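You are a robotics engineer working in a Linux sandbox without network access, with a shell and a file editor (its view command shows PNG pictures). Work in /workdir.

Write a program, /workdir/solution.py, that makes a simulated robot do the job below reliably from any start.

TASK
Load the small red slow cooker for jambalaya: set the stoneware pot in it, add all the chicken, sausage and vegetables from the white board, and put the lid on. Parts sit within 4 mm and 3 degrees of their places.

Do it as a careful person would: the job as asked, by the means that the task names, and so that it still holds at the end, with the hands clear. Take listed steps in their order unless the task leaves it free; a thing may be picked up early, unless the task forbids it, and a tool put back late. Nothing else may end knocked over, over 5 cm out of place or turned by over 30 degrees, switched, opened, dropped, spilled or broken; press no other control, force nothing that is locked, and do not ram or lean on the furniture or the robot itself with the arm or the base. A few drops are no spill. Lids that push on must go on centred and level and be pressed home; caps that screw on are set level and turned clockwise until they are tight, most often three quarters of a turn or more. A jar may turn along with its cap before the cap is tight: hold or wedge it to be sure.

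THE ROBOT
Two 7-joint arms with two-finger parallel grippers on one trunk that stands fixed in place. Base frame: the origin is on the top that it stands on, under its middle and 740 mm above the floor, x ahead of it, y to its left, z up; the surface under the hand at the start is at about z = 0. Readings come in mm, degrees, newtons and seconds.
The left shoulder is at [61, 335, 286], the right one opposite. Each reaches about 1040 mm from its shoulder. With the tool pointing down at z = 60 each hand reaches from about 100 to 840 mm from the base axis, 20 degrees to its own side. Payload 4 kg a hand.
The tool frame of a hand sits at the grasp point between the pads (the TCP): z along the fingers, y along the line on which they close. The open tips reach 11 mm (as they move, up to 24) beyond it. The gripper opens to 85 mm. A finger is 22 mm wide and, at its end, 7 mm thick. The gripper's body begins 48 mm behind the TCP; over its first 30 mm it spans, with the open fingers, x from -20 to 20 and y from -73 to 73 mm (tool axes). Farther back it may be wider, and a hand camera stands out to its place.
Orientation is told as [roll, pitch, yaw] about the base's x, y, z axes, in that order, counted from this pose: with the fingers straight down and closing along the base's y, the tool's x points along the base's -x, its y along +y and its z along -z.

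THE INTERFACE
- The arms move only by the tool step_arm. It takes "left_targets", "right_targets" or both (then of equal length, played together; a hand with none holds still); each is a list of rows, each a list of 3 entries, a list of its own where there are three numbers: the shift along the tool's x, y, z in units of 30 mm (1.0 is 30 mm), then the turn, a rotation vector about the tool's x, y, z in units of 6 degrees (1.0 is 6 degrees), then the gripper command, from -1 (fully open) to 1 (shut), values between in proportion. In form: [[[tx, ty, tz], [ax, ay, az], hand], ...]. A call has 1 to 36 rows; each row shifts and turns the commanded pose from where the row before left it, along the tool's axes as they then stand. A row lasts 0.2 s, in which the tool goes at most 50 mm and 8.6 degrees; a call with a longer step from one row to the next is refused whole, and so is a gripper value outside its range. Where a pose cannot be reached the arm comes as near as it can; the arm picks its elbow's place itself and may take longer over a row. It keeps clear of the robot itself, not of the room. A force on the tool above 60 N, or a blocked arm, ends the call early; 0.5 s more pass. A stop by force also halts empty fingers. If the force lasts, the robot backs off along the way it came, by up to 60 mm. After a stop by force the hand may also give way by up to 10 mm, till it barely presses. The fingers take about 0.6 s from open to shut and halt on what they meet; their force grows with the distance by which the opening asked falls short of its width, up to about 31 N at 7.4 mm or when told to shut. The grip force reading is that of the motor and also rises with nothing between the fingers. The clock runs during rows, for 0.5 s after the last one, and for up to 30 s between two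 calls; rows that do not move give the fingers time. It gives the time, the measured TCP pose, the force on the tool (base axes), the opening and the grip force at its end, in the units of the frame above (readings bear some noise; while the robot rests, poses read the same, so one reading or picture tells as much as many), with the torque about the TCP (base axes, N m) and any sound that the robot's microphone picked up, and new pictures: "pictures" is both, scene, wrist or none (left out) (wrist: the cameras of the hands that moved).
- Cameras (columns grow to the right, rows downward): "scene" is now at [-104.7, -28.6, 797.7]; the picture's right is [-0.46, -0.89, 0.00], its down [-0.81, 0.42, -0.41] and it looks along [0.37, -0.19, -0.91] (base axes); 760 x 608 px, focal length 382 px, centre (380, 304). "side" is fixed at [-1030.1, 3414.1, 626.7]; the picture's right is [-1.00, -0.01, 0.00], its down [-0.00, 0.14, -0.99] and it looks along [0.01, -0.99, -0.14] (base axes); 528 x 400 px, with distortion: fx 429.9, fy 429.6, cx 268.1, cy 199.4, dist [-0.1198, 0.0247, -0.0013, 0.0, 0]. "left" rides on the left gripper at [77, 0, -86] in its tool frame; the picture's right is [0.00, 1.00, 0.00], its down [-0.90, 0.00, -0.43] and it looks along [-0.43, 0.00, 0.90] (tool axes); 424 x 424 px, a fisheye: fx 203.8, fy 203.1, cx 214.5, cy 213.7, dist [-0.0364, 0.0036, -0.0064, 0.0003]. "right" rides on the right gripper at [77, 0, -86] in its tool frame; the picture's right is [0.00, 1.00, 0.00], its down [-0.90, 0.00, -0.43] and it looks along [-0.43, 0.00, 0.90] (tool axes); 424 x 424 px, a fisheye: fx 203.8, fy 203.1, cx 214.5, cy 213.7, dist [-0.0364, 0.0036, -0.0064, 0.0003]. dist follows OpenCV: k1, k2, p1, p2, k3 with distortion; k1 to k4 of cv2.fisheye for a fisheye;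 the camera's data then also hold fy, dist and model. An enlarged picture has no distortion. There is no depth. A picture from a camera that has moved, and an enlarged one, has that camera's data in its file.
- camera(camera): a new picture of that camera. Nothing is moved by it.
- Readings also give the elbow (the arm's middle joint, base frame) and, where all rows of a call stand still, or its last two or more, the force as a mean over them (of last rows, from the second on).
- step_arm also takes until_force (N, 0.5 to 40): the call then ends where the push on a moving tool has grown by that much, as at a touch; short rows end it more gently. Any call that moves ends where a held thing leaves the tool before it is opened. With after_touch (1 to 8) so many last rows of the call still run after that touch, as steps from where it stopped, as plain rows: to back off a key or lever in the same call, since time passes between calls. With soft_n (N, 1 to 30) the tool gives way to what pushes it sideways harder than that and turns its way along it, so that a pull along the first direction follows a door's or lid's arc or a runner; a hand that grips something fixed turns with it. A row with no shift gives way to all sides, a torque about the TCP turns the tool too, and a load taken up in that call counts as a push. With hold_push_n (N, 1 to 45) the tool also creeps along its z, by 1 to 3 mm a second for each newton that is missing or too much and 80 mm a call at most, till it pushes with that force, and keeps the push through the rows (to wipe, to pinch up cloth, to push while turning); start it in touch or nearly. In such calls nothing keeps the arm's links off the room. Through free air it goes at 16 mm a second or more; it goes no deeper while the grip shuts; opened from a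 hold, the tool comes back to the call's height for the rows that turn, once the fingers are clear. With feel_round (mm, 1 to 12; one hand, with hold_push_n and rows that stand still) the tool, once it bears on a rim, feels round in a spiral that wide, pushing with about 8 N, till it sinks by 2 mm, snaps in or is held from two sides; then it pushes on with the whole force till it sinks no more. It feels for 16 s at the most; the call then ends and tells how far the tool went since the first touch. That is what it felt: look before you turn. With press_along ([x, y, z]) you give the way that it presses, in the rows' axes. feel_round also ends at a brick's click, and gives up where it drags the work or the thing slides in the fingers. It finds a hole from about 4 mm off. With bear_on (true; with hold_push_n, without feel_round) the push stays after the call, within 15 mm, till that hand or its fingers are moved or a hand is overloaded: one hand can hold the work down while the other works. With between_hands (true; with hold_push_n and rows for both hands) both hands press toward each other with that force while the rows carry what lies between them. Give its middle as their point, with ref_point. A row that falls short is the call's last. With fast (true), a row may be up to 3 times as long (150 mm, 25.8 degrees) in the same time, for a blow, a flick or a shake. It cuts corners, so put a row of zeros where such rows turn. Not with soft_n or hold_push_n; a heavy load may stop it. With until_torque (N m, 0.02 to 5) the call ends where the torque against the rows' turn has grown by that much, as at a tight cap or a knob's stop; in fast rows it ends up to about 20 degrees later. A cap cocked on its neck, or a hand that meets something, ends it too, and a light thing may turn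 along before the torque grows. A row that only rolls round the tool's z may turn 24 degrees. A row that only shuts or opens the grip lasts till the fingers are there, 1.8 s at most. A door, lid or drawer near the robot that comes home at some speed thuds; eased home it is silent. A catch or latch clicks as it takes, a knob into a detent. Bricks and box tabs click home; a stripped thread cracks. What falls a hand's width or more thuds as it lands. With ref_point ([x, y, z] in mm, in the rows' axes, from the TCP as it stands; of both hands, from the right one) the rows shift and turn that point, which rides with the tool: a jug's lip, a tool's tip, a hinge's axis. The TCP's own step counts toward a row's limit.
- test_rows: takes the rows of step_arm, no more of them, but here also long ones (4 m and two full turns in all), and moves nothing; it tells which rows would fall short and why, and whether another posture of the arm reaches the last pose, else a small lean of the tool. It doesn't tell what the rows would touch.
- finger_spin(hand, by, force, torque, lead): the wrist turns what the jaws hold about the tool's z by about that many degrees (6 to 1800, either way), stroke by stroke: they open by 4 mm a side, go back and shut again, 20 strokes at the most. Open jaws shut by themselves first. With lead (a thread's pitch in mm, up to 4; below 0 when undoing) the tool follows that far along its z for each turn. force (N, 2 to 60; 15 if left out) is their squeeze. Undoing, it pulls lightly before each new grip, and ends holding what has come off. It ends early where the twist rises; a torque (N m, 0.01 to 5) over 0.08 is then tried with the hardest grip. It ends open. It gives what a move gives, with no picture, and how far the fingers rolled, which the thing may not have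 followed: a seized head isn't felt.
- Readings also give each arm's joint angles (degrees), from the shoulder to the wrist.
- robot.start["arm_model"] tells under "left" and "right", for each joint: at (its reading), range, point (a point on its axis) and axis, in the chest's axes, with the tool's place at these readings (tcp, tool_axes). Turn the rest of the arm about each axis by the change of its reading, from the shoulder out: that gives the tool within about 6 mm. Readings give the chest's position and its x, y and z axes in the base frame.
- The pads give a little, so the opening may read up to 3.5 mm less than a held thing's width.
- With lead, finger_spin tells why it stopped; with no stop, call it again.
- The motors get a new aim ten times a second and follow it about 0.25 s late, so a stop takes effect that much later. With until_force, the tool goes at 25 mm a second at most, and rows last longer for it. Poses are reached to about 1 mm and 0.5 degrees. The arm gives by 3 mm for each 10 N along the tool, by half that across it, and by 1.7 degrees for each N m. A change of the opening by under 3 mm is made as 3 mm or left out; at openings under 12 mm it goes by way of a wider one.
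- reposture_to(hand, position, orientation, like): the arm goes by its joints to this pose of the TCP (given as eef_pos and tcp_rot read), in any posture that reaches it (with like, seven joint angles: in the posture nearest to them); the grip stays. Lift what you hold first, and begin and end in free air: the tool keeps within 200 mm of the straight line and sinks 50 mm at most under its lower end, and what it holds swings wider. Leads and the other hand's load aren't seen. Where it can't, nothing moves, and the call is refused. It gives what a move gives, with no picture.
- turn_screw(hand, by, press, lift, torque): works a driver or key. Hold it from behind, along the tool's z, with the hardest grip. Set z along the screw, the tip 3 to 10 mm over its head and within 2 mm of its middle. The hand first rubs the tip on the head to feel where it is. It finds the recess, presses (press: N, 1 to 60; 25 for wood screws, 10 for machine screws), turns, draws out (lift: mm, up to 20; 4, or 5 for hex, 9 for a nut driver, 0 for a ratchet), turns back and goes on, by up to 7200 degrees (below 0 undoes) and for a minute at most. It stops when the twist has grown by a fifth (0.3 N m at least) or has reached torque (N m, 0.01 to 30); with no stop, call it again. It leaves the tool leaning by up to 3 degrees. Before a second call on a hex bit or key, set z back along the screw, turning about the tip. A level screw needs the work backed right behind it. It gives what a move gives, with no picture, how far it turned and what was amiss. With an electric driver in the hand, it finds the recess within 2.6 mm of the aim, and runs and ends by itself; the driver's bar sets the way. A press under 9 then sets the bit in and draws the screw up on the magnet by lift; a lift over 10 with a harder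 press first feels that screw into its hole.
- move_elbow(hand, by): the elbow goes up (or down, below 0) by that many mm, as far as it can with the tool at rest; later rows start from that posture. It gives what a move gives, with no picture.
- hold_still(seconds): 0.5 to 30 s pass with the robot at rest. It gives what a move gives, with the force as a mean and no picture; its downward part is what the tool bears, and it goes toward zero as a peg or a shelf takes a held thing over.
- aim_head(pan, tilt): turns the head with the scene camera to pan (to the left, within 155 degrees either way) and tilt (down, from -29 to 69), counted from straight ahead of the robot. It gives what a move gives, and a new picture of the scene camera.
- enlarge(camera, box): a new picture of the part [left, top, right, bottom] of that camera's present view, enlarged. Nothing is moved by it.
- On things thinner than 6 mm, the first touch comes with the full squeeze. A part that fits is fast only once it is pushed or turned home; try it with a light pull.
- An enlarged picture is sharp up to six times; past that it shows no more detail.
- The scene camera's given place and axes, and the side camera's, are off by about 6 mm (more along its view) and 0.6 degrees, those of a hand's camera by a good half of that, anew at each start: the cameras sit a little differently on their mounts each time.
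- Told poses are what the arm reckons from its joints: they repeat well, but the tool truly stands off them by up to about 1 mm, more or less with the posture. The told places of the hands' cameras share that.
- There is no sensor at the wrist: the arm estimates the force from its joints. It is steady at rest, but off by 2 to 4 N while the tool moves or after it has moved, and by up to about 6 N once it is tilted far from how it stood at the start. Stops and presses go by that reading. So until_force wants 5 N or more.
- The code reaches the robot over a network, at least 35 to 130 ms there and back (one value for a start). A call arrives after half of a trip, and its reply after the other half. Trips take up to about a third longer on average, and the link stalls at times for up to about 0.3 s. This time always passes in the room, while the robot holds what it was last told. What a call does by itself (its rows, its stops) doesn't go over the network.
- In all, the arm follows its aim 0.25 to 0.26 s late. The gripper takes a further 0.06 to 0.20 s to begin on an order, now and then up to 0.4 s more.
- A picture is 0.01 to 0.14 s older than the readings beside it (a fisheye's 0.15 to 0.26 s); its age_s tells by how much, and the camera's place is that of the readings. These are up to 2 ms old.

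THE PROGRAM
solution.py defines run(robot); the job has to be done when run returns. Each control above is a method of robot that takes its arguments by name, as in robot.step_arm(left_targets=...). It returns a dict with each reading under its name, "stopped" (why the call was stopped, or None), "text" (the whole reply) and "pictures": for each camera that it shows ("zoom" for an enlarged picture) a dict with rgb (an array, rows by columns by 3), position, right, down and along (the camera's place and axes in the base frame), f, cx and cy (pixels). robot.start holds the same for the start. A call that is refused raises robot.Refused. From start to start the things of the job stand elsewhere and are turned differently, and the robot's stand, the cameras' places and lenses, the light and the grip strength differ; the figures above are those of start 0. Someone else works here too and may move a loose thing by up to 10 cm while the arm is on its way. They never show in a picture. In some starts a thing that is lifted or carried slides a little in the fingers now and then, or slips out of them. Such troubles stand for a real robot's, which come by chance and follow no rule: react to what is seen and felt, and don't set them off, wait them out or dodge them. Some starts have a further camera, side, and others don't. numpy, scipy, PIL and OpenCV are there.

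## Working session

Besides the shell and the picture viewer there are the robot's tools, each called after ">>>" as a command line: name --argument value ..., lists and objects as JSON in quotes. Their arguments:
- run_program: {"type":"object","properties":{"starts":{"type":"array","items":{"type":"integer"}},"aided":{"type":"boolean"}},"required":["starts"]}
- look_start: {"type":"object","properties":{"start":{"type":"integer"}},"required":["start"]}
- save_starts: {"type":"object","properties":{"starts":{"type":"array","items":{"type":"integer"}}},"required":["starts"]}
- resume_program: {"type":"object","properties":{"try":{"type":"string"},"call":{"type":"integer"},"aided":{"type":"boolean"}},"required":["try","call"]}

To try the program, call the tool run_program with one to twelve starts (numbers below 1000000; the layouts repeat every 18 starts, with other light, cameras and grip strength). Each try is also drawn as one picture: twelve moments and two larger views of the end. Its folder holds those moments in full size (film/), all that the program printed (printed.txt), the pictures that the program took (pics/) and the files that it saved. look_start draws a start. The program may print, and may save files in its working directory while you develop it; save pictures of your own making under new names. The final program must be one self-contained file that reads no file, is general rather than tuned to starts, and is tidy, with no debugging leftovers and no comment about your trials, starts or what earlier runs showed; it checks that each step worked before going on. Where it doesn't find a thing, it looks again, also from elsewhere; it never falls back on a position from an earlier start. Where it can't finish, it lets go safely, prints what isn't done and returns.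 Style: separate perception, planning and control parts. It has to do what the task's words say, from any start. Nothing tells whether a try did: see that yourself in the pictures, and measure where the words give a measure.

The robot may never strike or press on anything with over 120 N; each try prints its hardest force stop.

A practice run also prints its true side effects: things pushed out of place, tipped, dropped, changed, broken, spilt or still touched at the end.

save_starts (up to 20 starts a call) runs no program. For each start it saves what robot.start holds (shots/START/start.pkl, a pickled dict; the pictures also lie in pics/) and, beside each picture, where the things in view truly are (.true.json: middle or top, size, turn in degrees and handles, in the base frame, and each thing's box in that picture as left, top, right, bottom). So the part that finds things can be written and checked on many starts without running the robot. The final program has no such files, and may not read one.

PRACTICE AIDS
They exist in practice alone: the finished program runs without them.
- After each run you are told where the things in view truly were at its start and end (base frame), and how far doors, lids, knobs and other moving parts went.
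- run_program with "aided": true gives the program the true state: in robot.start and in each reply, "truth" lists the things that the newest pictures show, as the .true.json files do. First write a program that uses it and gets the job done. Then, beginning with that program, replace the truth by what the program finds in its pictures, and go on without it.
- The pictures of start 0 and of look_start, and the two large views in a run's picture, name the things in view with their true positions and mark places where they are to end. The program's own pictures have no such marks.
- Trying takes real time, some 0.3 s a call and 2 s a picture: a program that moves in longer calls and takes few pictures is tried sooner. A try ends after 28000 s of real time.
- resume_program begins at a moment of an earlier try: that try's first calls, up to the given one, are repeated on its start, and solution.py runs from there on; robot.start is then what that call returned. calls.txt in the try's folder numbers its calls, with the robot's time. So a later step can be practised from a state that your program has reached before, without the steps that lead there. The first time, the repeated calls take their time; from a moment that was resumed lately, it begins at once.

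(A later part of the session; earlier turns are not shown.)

>>> run_program --starts '[324,325,326,327,328,329]'

```text
start 324: the program ran to its end; ended at 1003 s after 642 calls; force stops 0; side effects: none; picture: runs/069_start324/film.png
truly, at the start (base frame, mm): small red slow cooker middle [306.0, -190.0, 59.0], turned -90.0 degrees; black stoneware pot middle [286.0, -476.0, 48.0], turned -84.0 degrees; chicken piece middle [333.0, 53.0, 20.0], turned -176.0 degrees; chicken piece middle [307.0, 1.0, 20.0], turned -146.0 degrees; tomato chunk middle [336.0, 107.0, 18.0], turned 9.0 degrees; tomato chunk middle [240.0, 5.0, 18.0], turned 173.0 degrees; celery piece middle [84.0, 42.0, 9.0], turned 159.0 degrees; celery piece middle [49.0, 135.0, 9.0], turned 154.0 degrees; bell pepper piece middle [221.0, 131.0, 17.0], turned 9.0 degrees; onion wedge middle [420.0, 147.0, 10.0], turned 121.0 degrees; sausage piece middle [151.0, 111.0, 17.0], turned 82.0 degrees; sausage piece middle [391.0, 206.0, 12.0], turned -101.0 degrees; sausage piece middle [244.0, 178.0, 20.0], turned -102.0 degrees; small glass lid middle [504.0, -46.0, 26.0], turned -95.0 degrees; shrimp platter leaflet middle [592.0, 285.0, 133.0], turned -90.0 degrees; cooked shrimp middle [399.0, 309.0, 16.0], turned -5.0 degrees
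truly, at the end (base frame, mm): small red slow cooker middle [306.0, -190.0, 59.0], turned -90.0 degrees; black stoneware pot middle [299.0, -189.0, 84.0], turned -90.0 degrees; chicken piece middle [288.0, -175.0, 54.0], turned -179.0 degrees; chicken piece middle [311.0, -207.0, 54.0], turned 180.0 degrees; tomato chunk middle [326.0, -249.0, 56.0], turned -159.0 degrees; tomato chunk middle [275.0, -157.0, 80.0], turned 130.0 degrees; celery piece middle [310.0, -124.0, 63.0], turned 170.0 degrees; bell pepper piece middle [297.0, -142.0, 58.0], turned 90.0 degrees; onion wedge middle [352.0, -214.0, 57.0], turned -168.0 degrees; sausage piece middle [273.0, -236.0, 54.0], turned -43.0 degrees; sausage piece middle [338.0, -167.0, 54.0], turned -71.0 degrees; sausage piece middle [256.0, -189.0, 54.0], turned 169.0 degrees; small glass lid middle [300.0, -190.0, 150.0], turned -95.0 degrees; jambalaya leaflet middle [561.0, -405.0, 133.0], turned -86.0 degrees; cooked shrimp middle [219.0, 475.0, 16.0], turned -20.0 degrees; blue shrimp platter middle [318.0, 680.0, 12.0], turned -90.0 degrees
truly, parts that move: small cooker dial turns from 0 (shut) to 180 (open) degrees: 0 at the start, 0 to 0 on the way, 0 at the end
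The cooker is loaded.

start 325: the program ran to its end; ended at 965 s after 593 calls; force stops 0; side effects: none; picture: runs/069_start325/film.png
truly, at the start (base frame, mm): small red slow cooker middle [356.0, -140.0, 59.0], turned -90.0 degrees; black stoneware pot middle [320.0, -481.0, 48.0], turned -138.0 degrees; chicken piece middle [358.0, 97.0, 20.0], turned 115.0 degrees; chicken piece middle [262.0, 32.0, 20.0], turned 78.0 degrees; tomato chunk middle [469.0, 212.0, 10.0], turned -81.0 degrees; tomato chunk middle [372.0, 170.0, 18.0], turned -26.0 degrees; celery piece middle [269.0, 108.0, 17.0], turned 108.0 degrees; celery piece middle [315.0, 300.0, 14.0], turned 143.0 degrees; bell pepper piece middle [144.0, 157.0, 9.0], turned -33.0 degrees; onion wedge middle [139.0, 90.0, 10.0], turned -171.0 degrees; sausage piece middle [159.0, 9.0, 12.0], turned 48.0 degrees; sausage piece middle [177.0, -172.0, 12.0], turned 61.0 degrees; sausage piece middle [102.0, 229.0, 12.0], turned -134.0 degrees; small glass lid middle [567.0, 5.0, 26.0], turned -99.0 degrees; white cutting board middle [319.0, 137.0, 4.0], turned -90.0 degrees; cooked shrimp middle [359.0, 359.0, 16.0], turned -10.0 degrees
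truly, at the end (base frame, mm): small red slow cooker middle [356.0, -140.0, 59.0], turned -90.0 degrees; black stoneware pot middle [348.0, -140.0, 84.0], turned -90.0 degrees; chicken piece middle [371.0, -181.0, 54.0], turned 120.0 degrees; chicken piece middle [386.0, -118.0, 54.0], turned 30.0 degrees; tomato chunk middle [395.0, -148.0, 56.0], turned -50.0 degrees; tomato chunk middle [302.0, -143.0, 71.0], turned -9.0 degrees; celery piece middle [327.0, -104.0, 75.0], turned 120.0 degrees; celery piece middle [282.0, -157.0, 61.0], turned 96.0 degrees; bell pepper piece middle [321.0, -144.0, 59.0], turned -62.0 degrees; onion wedge middle [354.0, -136.0, 52.0], turned 151.0 degrees; sausage piece middle [326.0, -180.0, 54.0], turned -17.0 degrees; sausage piece middle [350.0, -96.0, 54.0], turned 99.0 degrees; sausage piece middle [303.0, -114.0, 54.0], turned 118.0 degrees; small glass lid middle [349.0, -142.0, 150.0], turned -99.0 degrees; cooked shrimp middle [269.0, 525.0, 16.0], turned -20.0 degrees; cooked shrimp middle [268.0, 442.0, 16.0], turned 20.0 degrees
truly, parts that move: small cooker dial turns from 0 (shut) to 180 (open) degrees: 0 at the start, 0 to 0 on the way, 0 at the end
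The cooker is loaded.

start 326: the program ran to its end; ended at 973 s after 610 calls; force stops 0; side effects: none; picture: runs/069_start326/film.png
truly, at the start (base frame, mm): small red slow cooker middle [304.0, -392.0, 59.0], turned -83.0 degrees; black stoneware pot middle [242.0, -705.0, 48.0], turned -7.0 degrees; chicken piece middle [112.0, -51.0, 12.0], turned 10.0 degrees; chicken piece middle [110.0, -236.0, 12.0], turned 31.0 degrees; tomato chunk middle [475.0, -31.0, 10.0], turned -91.0 degrees; tomato chunk middle [372.0, -9.0, 18.0], turned 81.0 degrees; celery piece middle [44.0, -160.0, 9.0], turned -65.0 degrees; celery piece middle [370.0, -81.0, 17.0], turned 139.0 degrees; bell pepper piece middle [286.0, -155.0, 17.0], turned -51.0 degrees; onion wedge middle [308.0, -76.0, 18.0], turned 136.0 degrees; sausage piece middle [289.0, -12.0, 20.0], turned -147.0 degrees; sausage piece middle [157.0, 42.0, 12.0], turned -97.0 degrees; sausage piece middle [217.0, -93.0, 20.0], turned -65.0 degrees; small glass lid middle [554.0, -243.0, 26.0], turned -90.0 degrees; shrimp platter leaflet middle [642.0, 85.0, 133.0], turned -90.0 degrees; jambalaya leaflet middle [620.0, -619.0, 133.0], turned -90.0 degrees
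truly, at the end (base frame, mm): small red slow cooker middle [304.0, -392.0, 59.0], turned -83.0 degrees; black stoneware pot middle [297.0, -392.0, 84.0], turned -82.0 degrees; chicken piece middle [308.0, -380.0, 54.0], turned -85.0 degrees; chicken piece middle [344.0, -418.0, 54.0], turned -27.0 degrees; tomato chunk middle [326.0, -350.0, 58.0], turned -133.0 degrees; tomato chunk middle [337.0, -385.0, 61.0], turned 107.0 degrees; celery piece middle [357.0, -372.0, 53.0], turned 123.0 degrees; bell pepper piece middle [287.0, -354.0, 69.0], turned -69.0 degrees; small glass lid middle [297.0, -391.0, 150.0], turned -90.0 degrees; small cooker dial middle [176.0, -408.0, 49.0], turned to 0.0 degrees (shut 0.0, open 180.0); blue shrimp platter middle [368.0, 480.0, 12.0], turned -90.0 degrees
truly, parts that move: small cooker dial turns from 0 (shut) to 180 (open) degrees: 0 at the start, 0 to 0 on the way, 0 at the end
The cooker is loaded.

start 327: the program ran to its end; ended at 955 s after 588 calls; force stops 0; side effects: none; picture: runs/069_start327/film.png
truly, at the start (base frame, mm): small red slow cooker middle [264.0, -250.0, 59.0], turned -86.0 degrees; black stoneware pot middle [265.0, -552.0, 48.0], turned -100.0 degrees; chicken piece middle [198.0, -63.0, 20.0], turned 152.0 degrees; chicken piece middle [334.0, 127.0, 20.0], turned -157.0 degrees; tomato chunk middle [274.0, 4.0, 18.0], turned 18.0 degrees; tomato chunk middle [423.0, 145.0, 10.0], turned -81.0 degrees; celery piece middle [187.0, 5.0, 17.0], turned 144.0 degrees; celery piece middle [252.0, 197.0, 13.0], turned -108.0 degrees; bell pepper piece middle [433.0, 85.0, 9.0], turned 118.0 degrees; onion wedge middle [44.0, -142.0, 10.0], turned 40.0 degrees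; sausage piece middle [108.0, 53.0, 12.0], turned -92.0 degrees; sausage piece middle [343.0, 18.0, 20.0], turned 120.0 degrees; sausage piece middle [317.0, 183.0, 17.0], turned 116.0 degrees; small glass lid middle [509.0, -95.0, 26.0], turned -81.0 degrees; white cutting board middle [256.0, 48.0, 4.0], turned -90.0 degrees; shrimp platter leaflet middle [592.0, 235.0, 133.0], turned -90.0 degrees
truly, at the end (base frame, mm): small red slow cooker middle [264.0, -250.0, 59.0], turned -86.0 degrees; black stoneware pot middle [256.0, -251.0, 84.0], turned -86.0 degrees; chicken piece middle [257.0, -208.0, 54.0], turned 91.0 degrees; chicken piece middle [294.0, -230.0, 54.0], turned -152.0 degrees; tomato chunk middle [280.0, -289.0, 79.0], turned -58.0 degrees; tomato chunk middle [276.0, -216.0, 78.0], turned -120.0 degrees; celery piece middle [264.0, -297.0, 55.0], turned 129.0 degrees; celery piece middle [302.0, -250.0, 75.0], turned 180.0 degrees; bell pepper piece middle [241.0, -306.0, 51.0], turned 129.0 degrees; onion wedge middle [311.0, -251.0, 52.0], turned 2.0 degrees; sausage piece middle [262.0, -244.0, 56.0], turned 150.0 degrees; sausage piece middle [293.0, -273.0, 54.0], turned 8.0 degrees; sausage piece middle [287.0, -200.0, 56.0], turned 120.0 degrees; small glass lid middle [256.0, -251.0, 150.0], turned -80.0 degrees; blue shrimp platter middle [318.0, 630.0, 12.0], turned -90.0 degrees; cooked shrimp middle [221.0, 425.0, 16.0], turned -19.0 degrees
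truly, parts that move: small cooker dial turns from 0 (shut) to 180 (open) degrees: 0 at the start, 0 to 0 on the way, 0 at the end
The cooker is loaded.

start 328: the program ran to its end; ended at 1139 s after 702 calls; force stops 0; side effects: none; picture: runs/069_start328/film.png
truly, at the start (base frame, mm): small red slow cooker middle [356.0, -290.0, 59.0], turned -90.0 degrees; black stoneware pot middle [368.0, -611.0, 48.0], turned 26.0 degrees; chicken piece middle [505.0, 79.0, 12.0], turned -125.0 degrees; chicken piece middle [75.0, 91.0, 12.0], turned 89.0 degrees; tomato chunk middle [130.0, 200.0, 10.0], turned 83.0 degrees; tomato chunk middle [105.0, -101.0, 10.0], turned -60.0 degrees; celery piece middle [318.0, 143.0, 9.0], turned 97.0 degrees; celery piece middle [172.0, -258.0, 9.0], turned -1.0 degrees; bell pepper piece middle [178.0, -68.0, 9.0], turned -2.0 degrees; onion wedge middle [372.0, -27.0, 18.0], turned 30.0 degrees; sausage piece middle [294.0, -50.0, 20.0], turned 90.0 degrees; sausage piece middle [412.0, 115.0, 16.0], turned 128.0 degrees; sausage piece middle [294.0, 0.0, 20.0], turned 64.0 degrees; small glass lid middle [548.0, -149.0, 26.0], turned -100.0 degrees; shrimp platter leaflet middle [642.0, 185.0, 133.0], turned -90.0 degrees; cooked shrimp middle [449.0, 209.0, 16.0], turned -5.0 degrees
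truly, at the end (base frame, mm): small red slow cooker middle [356.0, -290.0, 59.0], turned -90.0 degrees; black stoneware pot middle [349.0, -289.0, 84.0], turned 90.0 degrees; chicken piece middle [329.0, -249.0, 54.0], turned 118.0 degrees; chicken piece middle [384.0, -295.0, 54.0], turned 61.0 degrees; tomato chunk middle [382.0, -313.0, 76.0], turned -31.0 degrees; celery piece middle [399.0, -263.0, 58.0], turned 36.0 degrees; celery piece middle [301.0, -324.0, 51.0], turned 133.0 degrees; bell pepper piece middle [353.0, -350.0, 58.0], turned -76.0 degrees; onion wedge middle [368.0, -320.0, 52.0], turned -70.0 degrees; sausage piece middle [305.0, -289.0, 54.0], turned 45.0 degrees; sausage piece middle [369.0, -258.0, 54.0], turned -176.0 degrees; sausage piece middle [340.0, -309.0, 54.0], turned 0.0 degrees; small glass lid middle [350.0, -290.0, 150.0], turned -100.0 degrees; small cooker dial middle [227.0, -290.0, 49.0], turned to 0.0 degrees (shut 0.0, open 180.0); blue shrimp platter middle [368.0, 580.0, 12.0], turned -90.0 degrees
truly, parts that move: small cooker dial turns from 0 (shut) to 180 (open) degrees: 0 at the start, 0 to 0 on the way, 0 at the end
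The cooker is loaded.

start 329: the program ran to its end; ended at 1146 s after 686 calls; force stops 0; side effects: none; picture: runs/069_start329/film.png
truly, at the start (base frame, mm): small red slow cooker middle [355.0, -290.0, 59.0], turned -90.0 degrees; black stoneware pot middle [315.0, -614.0, 48.0], turned 31.0 degrees; chicken piece middle [57.0, 84.0, 12.0], turned -43.0 degrees; chicken piece middle [391.0, -87.0, 20.0], turned 104.0 degrees; tomato chunk middle [126.0, -92.0, 10.0], turned -82.0 degrees; tomato chunk middle [221.0, 86.0, 18.0], turned 12.0 degrees; celery piece middle [351.0, 103.0, 17.0], turned -122.0 degrees; celery piece middle [471.0, 21.0, 9.0], turned -62.0 degrees; bell pepper piece middle [233.0, 154.0, 14.0], turned -68.0 degrees; onion wedge middle [282.0, -71.0, 18.0], turned 56.0 degrees; sausage piece middle [114.0, -192.0, 12.0], turned 169.0 degrees; sausage piece middle [444.0, 96.0, 12.0], turned 12.0 degrees; sausage piece middle [52.0, -83.0, 12.0], turned -147.0 degrees; small glass lid middle [548.0, -142.0, 26.0], turned -95.0 degrees; jambalaya leaflet middle [642.0, -476.0, 133.0], turned -90.0 degrees; small cooker dial middle [226.0, -289.0, 49.0], turned to 0.0 degrees (shut 0.0, open 180.0)
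truly, at the end (base frame, mm): small red slow cooker middle [355.0, -290.0, 59.0], turned -90.0 degrees; black stoneware pot middle [346.0, -290.0, 84.0], turned 90.0 degrees; chicken piece middle [330.0, -290.0, 54.0], turned -90.0 degrees; chicken piece middle [345.0, -249.0, 54.0], turned 91.0 degrees; tomato chunk middle [371.0, -296.0, 52.0], turned 142.0 degrees; tomato chunk middle [355.0, -276.0, 72.0], turned -93.0 degrees; celery piece middle [317.0, -259.0, 60.0], turned -162.0 degrees; celery piece middle [346.0, -335.0, 75.0], turned -90.0 degrees; bell pepper piece middle [395.0, -317.0, 51.0], turned 143.0 degrees; onion wedge middle [296.0, -286.0, 52.0], turned -13.0 degrees; sausage piece middle [373.0, -337.0, 54.0], turned 19.0 degrees; sausage piece middle [324.0, -330.0, 54.0], turned -155.0 degrees; sausage piece middle [384.0, -269.0, 54.0], turned 154.0 degrees; small glass lid middle [347.0, -291.0, 150.0], turned -96.0 degrees; small cooker dial middle [226.0, -289.0, 49.0], turned to 0.0 degrees (shut 0.0, open 180.0); blue shrimp platter middle [368.0, 580.0, 12.0], turned -90.0 degrees
truly, parts that move: small cooker dial turns from 0 (shut) to 180 (open) degrees: 0 at the start, 0 to 0 on the way, 0 at the end
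The cooker is loaded.
```

```bash
cd /workdir && cat potview.py hov.py; python potview.py pv.png runs/069_start324 runs/069_start326 runs/069_start328
```

```text
import sys,glob,os,json,cv2,numpy as np
# potview.py out rundirs: enlarged last view into the open pot (6th-last or so hand picture)
ims=[]
for d in sys.argv[2:]:
    fs=[f for f in sorted(glob.glob(d+'/pics/*.png'),key=lambda f:int(os.path.basename(f).split('_')[0])) if not os.path.basename(f).startswith('000')]
    f=fs[-int(os.environ.get('K',5))]
    im=cv2.imread(f)[40:220,125:305]
    im=cv2.resize(im,None,fx=2.4,fy=2.4,interpolation=cv2.INTER_CUBIC)
    im=(255*(im/255.)**(1/1.6)).astype(np.uint8)
    cv2.putText(im,os.path.basename(d)+' '+os.path.basename(f),(3,14),0,.45,(0,255,255));ims.append(im)
while len(ims)%3: ims.append(ims[0]*0)
cv2.imwrite(sys.argv[1],np.vstack([np.hstack(ims[i:i+3]) for i in range(0,len(ims),3)]))
import sys,glob,os,json,cv2,numpy as np
import solution as S
# hov.py out rundir x y: top-down rectified crops of the pot from all hand pictures taken above it
d,x,y=sys.argv[2],float(sys.argv[3]),float(sys.argv[4]);ims=[]
for f in sorted(glob.glob(d+'/pics/*.png'),key=lambda f:int(os.path.basename(f).split('_')[0])):
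    j=f[:-4]+'.json'
    if not os.path.exists(j) or 'right' not in f and 'left' not in f: continue
    c=json.load(open(j));p=np.array(c['position'])
    if np.hypot(p[0]-x,p[1]-y)>90 or not 290<p[2]<330: continue
    g=S.Grid.around((x,y),90,0.75).points(60)[::-1,::-1]
    s=S.unit((g-p)@np.stack([c['right'],c['down'],c['along']],1));a=np.arccos(s[...,2:])
    b=a*(1+sum(k*a**(2*i+2) for i,k in enumerate(c['dist'])))
    px=(np.array([c['cx'],c['cy']])+c['f']*b*s[...,:2]/np.sin(a)).astype(np.float32)
    im=cv2.remap(cv2.imread(f),px[...,0],px[...,1],cv2.INTER_CUBIC);im=(255*(im/255.)**(1/1.6)).astype(np.uint8)
    cv2.putText(im,os.path.basename(f),(3,14),0,.45,(0,255,255));ims.append(im)
ims=ims[int(sys.argv[5]):int(sys.argv[6])]
cv2.imwrite(sys.argv[1],np.hstack(ims))
```

>>> run_program --starts '[330,331,332,333,334,335]'

```text
start 330: the program ran to its end; ended at 936 s after 579 calls; force stops 0; side effects: none; picture: runs/070_start330/film.png
truly, at the start (base frame, mm): small red slow cooker middle [306.0, -240.0, 59.0], turned -90.0 degrees; black stoneware pot middle [263.0, -520.0, 48.0], turned 11.0 degrees; chicken piece middle [165.0, 113.0, 20.0], turned -58.0 degrees; chicken piece middle [417.0, 168.0, 12.0], turned 123.0 degrees; tomato chunk middle [300.0, -74.0, 18.0], turned 97.0 degrees; tomato chunk middle [92.0, -33.0, 10.0], turned 65.0 degrees; celery piece middle [232.0, -53.0, 17.0], turned 49.0 degrees; celery piece middle [98.0, 196.0, 9.0], turned 39.0 degrees; bell pepper piece middle [449.0, 106.0, 9.0], turned 134.0 degrees; onion wedge middle [103.0, 25.0, 10.0], turned -88.0 degrees; sausage piece middle [241.0, 6.0, 20.0], turned -115.0 degrees; sausage piece middle [93.0, -147.0, 12.0], turned -33.0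 degrees; sausage piece middle [8.0, 120.0, 12.0], turned 89.0 degrees; small glass lid middle [541.0, -111.0, 26.0], turned -87.0 degrees; jambalaya leaflet middle [586.0, -452.0, 133.0], turned -94.0 degrees; shrimp platter leaflet middle [592.0, 235.0, 133.0], turned -90.0 degrees
truly, at the end (base frame, mm): small red slow cooker middle [306.0, -240.0, 59.0], turned -90.0 degrees; black stoneware pot middle [298.0, -241.0, 84.0], turned 90.0 degrees; chicken piece middle [343.0, -218.0, 54.0], turned -151.0 degrees; chicken piece middle [263.0, -221.0, 54.0], turned 151.0 degrees; tomato chunk middle [317.0, -216.0, 78.0], turned -4.0 degrees; tomato chunk middle [299.0, -293.0, 52.0], turned 2.0 degrees; celery piece middle [367.0, -249.0, 56.0], turned -94.0 degrees; celery piece middle [347.0, -242.0, 78.0], turned -179.0 degrees; bell pepper piece middle [320.0, -247.0, 66.0], turned 127.0 degrees; onion wedge middle [305.0, -238.0, 57.0], turned -45.0 degrees; sausage piece middle [300.0, -197.0, 54.0], turned -119.0 degrees; sausage piece middle [292.0, -259.0, 54.0], turned -64.0 degrees; sausage piece middle [342.0, -270.0, 54.0], turned -118.0 degrees; small glass lid middle [298.0, -241.0, 150.0], turned -87.0 degrees; blue shrimp platter middle [318.0, 630.0, 12.0], turned -90.0 degrees; cooked shrimp middle [219.0, 425.0, 16.0], turned -20.0 degrees
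truly, parts that move: small cooker dial turns from 0 (shut) to 180 (open) degrees: 0 at the start, 0 to 0 on the way, 0 at the end
The cooker is loaded.

start 331: the program ran to its end; ended at 989 s after 631 calls; force stops 0; side effects: none; picture: runs/070_start331/film.png
truly, at the start (base frame, mm): small red slow cooker middle [356.0, -190.0, 59.0], turned -90.0 degrees; black stoneware pot middle [264.0, -494.0, 48.0], turned 106.0 degrees; chicken piece middle [248.0, 259.0, 17.0], turned -91.0 degrees; chicken piece middle [379.0, 82.0, 20.0], turned 100.0 degrees; tomato chunk middle [504.0, 150.0, 10.0], turned -42.0 degrees; tomato chunk middle [130.0, -141.0, 10.0], turned -179.0 degrees; celery piece middle [387.0, 242.0, 13.0], turned -156.0 degrees; celery piece middle [296.0, 201.0, 17.0], turned -107.0 degrees; bell pepper piece middle [154.0, 35.0, 9.0], turned -114.0 degrees; onion wedge middle [245.0, 130.0, 18.0], turned 126.0 degrees; sausage piece middle [119.0, 207.0, 12.0], turned 13.0 degrees; sausage piece middle [83.0, 28.0, 12.0], turned -48.0 degrees; sausage piece middle [185.0, 36.0, 14.0], turned -93.0 degrees; small glass lid middle [539.0, -57.0, 26.0], turned -92.0 degrees; cooked shrimp middle [436.0, 314.0, 16.0], turned -6.0 degrees; shrimp platter leaflet middle [642.0, 285.0, 133.0], turned -90.0 degrees
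truly, at the end (base frame, mm): small red slow cooker middle [356.0, -190.0, 59.0], turned -90.0 degrees; black stoneware pot middle [346.0, -189.0, 84.0], turned 90.0 degrees; chicken piece middle [313.0, -189.0, 54.0], turned 176.0 degrees; chicken piece middle [368.0, -188.0, 54.0], turned 71.0 degrees; tomato chunk middle [411.0, -192.0, 56.0], turned -92.0 degrees; tomato chunk middle [323.0, -154.0, 69.0], turned 35.0 degrees; celery piece middle [302.0, -147.0, 52.0], turned 49.0 degrees; celery piece middle [372.0, -151.0, 81.0], turned -30.0 degrees; bell pepper piece middle [388.0, -159.0, 58.0], turned 72.0 degrees; onion wedge middle [341.0, -175.0, 52.0], turned 103.0 degrees; sausage piece middle [371.0, -231.0, 54.0], turned -51.0 degrees; sausage piece middle [341.0, -238.0, 56.0], turned -147.0 degrees; sausage piece middle [347.0, -143.0, 56.0], turned 178.0 degrees; small glass lid middle [346.0, -190.0, 150.0], turned -92.0 degrees; cooked shrimp middle [258.0, 481.0, 16.0], turned -21.0 degrees; jambalaya leaflet middle [616.0, -400.0, 133.0], turned -96.0 degrees
truly, parts that move: small cooker dial turns from 0 (shut) to 180 (open) degrees: 0 at the start, 0 to 0 on the way, 0 at the end
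The cooker is loaded.

start 332: the program ran to its end; ended at 1006 s after 605 calls; force stops 0; side effects: none; picture: runs/070_start332/film.png
truly, at the start (base frame, mm): small red slow cooker middle [356.0, -290.0, 59.0], turned -90.0 degrees; black stoneware pot middle [217.0, -573.0, 48.0], turned -170.0 degrees; chicken piece middle [467.0, 14.0, 12.0], turned 139.0 degrees; chicken piece middle [137.0, -130.0, 12.0], turned 5.0 degrees; tomato chunk middle [462.0, 94.0, 10.0], turned -177.0 degrees; tomato chunk middle [392.0, -59.0, 18.0], turned -89.0 degrees; celery piece middle [363.0, 83.0, 17.0], turned 4.0 degrees; celery piece middle [146.0, 130.0, 9.0], turned 53.0 degrees; bell pepper piece middle [124.0, -53.0, 9.0], turned -143.0 degrees; onion wedge middle [143.0, -195.0, 10.0], turned 98.0 degrees; sausage piece middle [214.0, 51.0, 20.0], turned -95.0 degrees; sausage piece middle [357.0, 27.0, 20.0], turned -28.0 degrees; sausage piece middle [195.0, -252.0, 12.0], turned 69.0 degrees; small glass lid middle [574.0, -150.0, 26.0], turned -95.0 degrees; jambalaya leaflet middle [606.0, -487.0, 133.0], turned -93.0 degrees; shrimp platter leaflet middle [642.0, 185.0, 133.0], turned -90.0 degrees
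truly, at the end (base frame, mm): small red slow cooker middle [356.0, -290.0, 59.0], turned -90.0 degrees; black stoneware pot middle [347.0, -290.0, 84.0], turned -89.0 degrees; chicken piece middle [325.0, -329.0, 54.0], turned 60.0 degrees; chicken piece middle [330.0, -253.0, 54.0], turned -59.0 degrees; tomato chunk middle [389.0, -341.0, 57.0], turned -43.0 degrees; tomato chunk middle [371.0, -251.0, 73.0], turned -120.0 degrees; celery piece middle [354.0, -350.0, 58.0], turned -81.0 degrees; celery piece middle [361.0, -292.0, 81.0], turned -88.0 degrees; bell pepper piece middle [358.0, -314.0, 60.0], turned -170.0 degrees; onion wedge middle [366.0, -252.0, 52.0], turned -96.0 degrees; sausage piece middle [386.0, -309.0, 54.0], turned 135.0 degrees; sausage piece middle [303.0, -289.0, 54.0], turned -127.0 degrees; sausage piece middle [362.0, -284.0, 54.0], turned 87.0 degrees; small glass lid middle [346.0, -291.0, 150.0], turned -95.0 degrees; small cooker dial middle [227.0, -290.0, 49.0], turned to 0.0 degrees (shut 0.0, open 180.0); blue shrimp platter middle [368.0, 580.0, 12.0], turned -90.0 degrees
truly, parts that move: small cooker dial turns from 0 (shut) to 180 (open) degrees: 0 at the start, 0 to 0 on the way, 0 at the end
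The cooker is loaded.

start 333: the program ran to its end; ended at 884 s after 562 calls; force stops 0; side effects: none; picture: runs/070_start333/film.png
truly, at the start (base frame, mm): small red slow cooker middle [356.0, -190.0, 59.0], turned -90.0 degrees; black stoneware pot middle [271.0, -484.0, 48.0], turned -89.0 degrees; chicken piece middle [270.0, 165.0, 20.0], turned 152.0 degrees; chicken piece middle [170.0, 266.0, 12.0], turned 129.0 degrees; tomato chunk middle [505.0, 90.0, 10.0], turned -83.0 degrees; tomato chunk middle [447.0, 16.0, 10.0], turned -108.0 degrees; celery piece middle [251.0, -14.0, 17.0], turned 29.0 degrees; celery piece middle [483.0, 180.0, 9.0], turned -97.0 degrees; bell pepper piece middle [154.0, 40.0, 9.0], turned -105.0 degrees; onion wedge middle [153.0, -48.0, 10.0], turned -116.0 degrees; sausage piece middle [221.0, 74.0, 20.0], turned 10.0 degrees; sausage piece middle [379.0, 241.0, 12.0], turned -89.0 degrees; sausage piece middle [150.0, -118.0, 12.0], turned 20.0 degrees; small glass lid middle [587.0, -60.0, 26.0], turned -88.0 degrees; jambalaya leaflet middle [634.0, -407.0, 133.0], turned -91.0 degrees; small cooker dial middle [227.0, -190.0, 49.0], turned to 0.0 degrees (shut 0.0, open 180.0)
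truly, at the end (base frame, mm): small red slow cooker middle [356.0, -190.0, 59.0], turned -90.0 degrees; black stoneware pot middle [348.0, -190.0, 84.0], turned -90.0 degrees; chicken piece middle [329.0, -228.0, 54.0], turned 54.0 degrees; chicken piece middle [373.0, -233.0, 54.0], turned 119.0 degrees; tomato chunk middle [284.0, -201.0, 56.0], turned 115.0 degrees; tomato chunk middle [377.0, -201.0, 57.0], turned 107.0 degrees; celery piece middle [355.0, -132.0, 51.0], turned -40.0 degrees; celery piece middle [336.0, -147.0, 58.0], turned -40.0 degrees; bell pepper piece middle [325.0, -189.0, 76.0], turned 152.0 degrees; onion wedge middle [335.0, -194.0, 51.0], turned -153.0 degrees; sausage piece middle [311.0, -168.0, 54.0], turned -62.0 degrees; sausage piece middle [359.0, -171.0, 54.0], turned -148.0 degrees; sausage piece middle [402.0, -190.0, 54.0], turned -68.0 degrees; small glass lid middle [350.0, -189.0, 150.0], turned -88.0 degrees; cooked shrimp middle [269.0, 475.0, 16.0], turned -20.0 degrees; blue shrimp platter middle [368.0, 680.0, 12.0], turned -90.0 degrees
truly, parts that move: small cooker dial turns from 0 (shut) to 180 (open) degrees: 0 at the start, 0 to 0 on the way, 0 at the end
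The cooker is loaded.

start 334: the program ran to its end; ended at 902 s after 577 calls; force stops 0; side effects: none; picture: runs/070_start334/film.png
truly, at the start (base frame, mm): small red slow cooker middle [356.0, -290.0, 59.0], turned -90.0 degrees; black stoneware pot middle [186.0, -590.0, 48.0], turned -92.0 degrees; chicken piece middle [110.0, -48.0, 12.0], turned 113.0 degrees; chicken piece middle [484.0, 0.0, 12.0], turned 135.0 degrees; tomato chunk middle [446.0, -78.0, 10.0], turned 89.0 degrees; tomato chunk middle [231.0, -18.0, 18.0], turned 2.0 degrees; celery piece middle [394.0, 134.0, 13.0], turned 156.0 degrees; celery piece middle [271.0, 34.0, 17.0], turned 145.0 degrees; bell pepper piece middle [478.0, 64.0, 9.0], turned -5.0 degrees; onion wedge middle [298.0, -59.0, 18.0], turned 9.0 degrees; sausage piece middle [287.0, 97.0, 20.0], turned -34.0 degrees; sausage piece middle [106.0, 96.0, 12.0], turned -124.0 degrees; sausage piece middle [450.0, 119.0, 12.0], turned -43.0 degrees; small glass lid middle [571.0, -150.0, 26.0], turned -99.0 degrees; shrimp platter leaflet middle [642.0, 185.0, 133.0], turned -90.0 degrees; cooked shrimp middle [449.0, 209.0, 16.0], turned -5.0 degrees
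truly, at the end (base frame, mm): small red slow cooker middle [356.0, -290.0, 59.0], turned -90.0 degrees; black stoneware pot middle [347.0, -290.0, 84.0], turned -91.0 degrees; chicken piece middle [347.0, -277.0, 54.0], turned 72.0 degrees; chicken piece middle [388.0, -313.0, 54.0], turned 149.0 degrees; tomato chunk middle [348.0, -246.0, 68.0], turned 101.0 degrees; tomato chunk middle [368.0, -292.0, 72.0], turned -115.0 degrees; celery piece middle [365.0, -332.0, 55.0], turned 106.0 degrees; bell pepper piece middle [319.0, -249.0, 72.0], turned -78.0 degrees; sausage piece middle [326.0, -329.0, 54.0], turned -64.0 degrees; sausage piece middle [385.0, -269.0, 54.0], turned 177.0 degrees; sausage piece middle [304.0, -291.0, 54.0], turned -177.0 degrees; small glass lid middle [348.0, -290.0, 150.0], turned -99.0 degrees; small cooker dial middle [227.0, -290.0, 49.0], turned to 0.0 degrees (shut 0.0, open 180.0); blue shrimp platter middle [368.0, 580.0, 12.0], turned -90.0 degrees
truly, parts that move: small cooker dial turns from 0 (shut) to 180 (open) degrees: 0 at the start, 0 to 0 on the way, 0 at the end
The cooker is loaded.

start 335: the program ran to its end; ended at 880 s after 566 calls; force stops 0; side effects: none; picture: runs/070_start335/film.png
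truly, at the start (base frame, mm): small red slow cooker middle [300.0, -284.0, 59.0], turned -88.0 degrees; black stoneware pot middle [320.0, -592.0, 48.0], turned 9.0 degrees; chicken piece middle [177.0, -20.0, 20.0], turned -36.0 degrees; chicken piece middle [90.0, -160.0, 12.0], turned 8.0 degrees; tomato chunk middle [284.0, 2.0, 18.0], turned -97.0 degrees; tomato chunk middle [78.0, 105.0, 10.0], turned 113.0 degrees; celery piece middle [179.0, 107.0, 17.0], turned -8.0 degrees; celery piece middle [403.0, 116.0, 9.0], turned -156.0 degrees; bell pepper piece middle [240.0, 115.0, 17.0], turned -38.0 degrees; onion wedge middle [225.0, 51.0, 18.0], turned 172.0 degrees; sausage piece middle [3.0, 93.0, 12.0], turned 44.0 degrees; sausage piece middle [96.0, -36.0, 12.0], turned 49.0 degrees; sausage piece middle [425.0, 22.0, 12.0], turned 144.0 degrees; small glass lid middle [523.0, -157.0, 26.0], turned -90.0 degrees; shrimp platter leaflet middle [592.0, 185.0, 133.0], turned -90.0 degrees; jambalaya leaflet middle [584.0, -494.0, 133.0], turned -92.0 degrees
truly, at the end (base frame, mm): small red slow cooker middle [300.0, -284.0, 59.0], turned -88.0 degrees; black stoneware pot middle [293.0, -282.0, 84.0], turned -87.0 degrees; chicken piece middle [330.0, -260.0, 54.0], turned -149.0 degrees; chicken piece middle [298.0, -274.0, 54.0], turned -25.0 degrees; tomato chunk middle [263.0, -301.0, 57.0], turned -20.0 degrees; tomato chunk middle [354.0, -279.0, 58.0], turned -33.0 degrees; celery piece middle [275.0, -246.0, 59.0], turned -59.0 degrees; celery piece middle [304.0, -302.0, 75.0], turned -152.0 degrees; bell pepper piece middle [243.0, -276.0, 52.0], turned 39.0 degrees; sausage piece middle [293.0, -232.0, 54.0], turned 86.0 degrees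; sausage piece middle [339.0, -310.0, 54.0], turned 22.0 degrees; sausage piece middle [293.0, -326.0, 54.0], turned -167.0 degrees; small glass lid middle [293.0, -282.0, 150.0], turned -90.0 degrees; blue shrimp platter middle [318.0, 580.0, 12.0], turned -90.0 degrees; cooked shrimp middle [219.0, 375.0, 16.0], turned -20.0 degrees; cooked shrimp middle [310.0, 375.0, 16.0], turned -30.0 degrees
truly, parts that move: small cooker dial turns from 0 (shut) to 180 (open) degrees: 0 at the start, 0 to 0 on the way, 0 at the end
The cooker is loaded.
```

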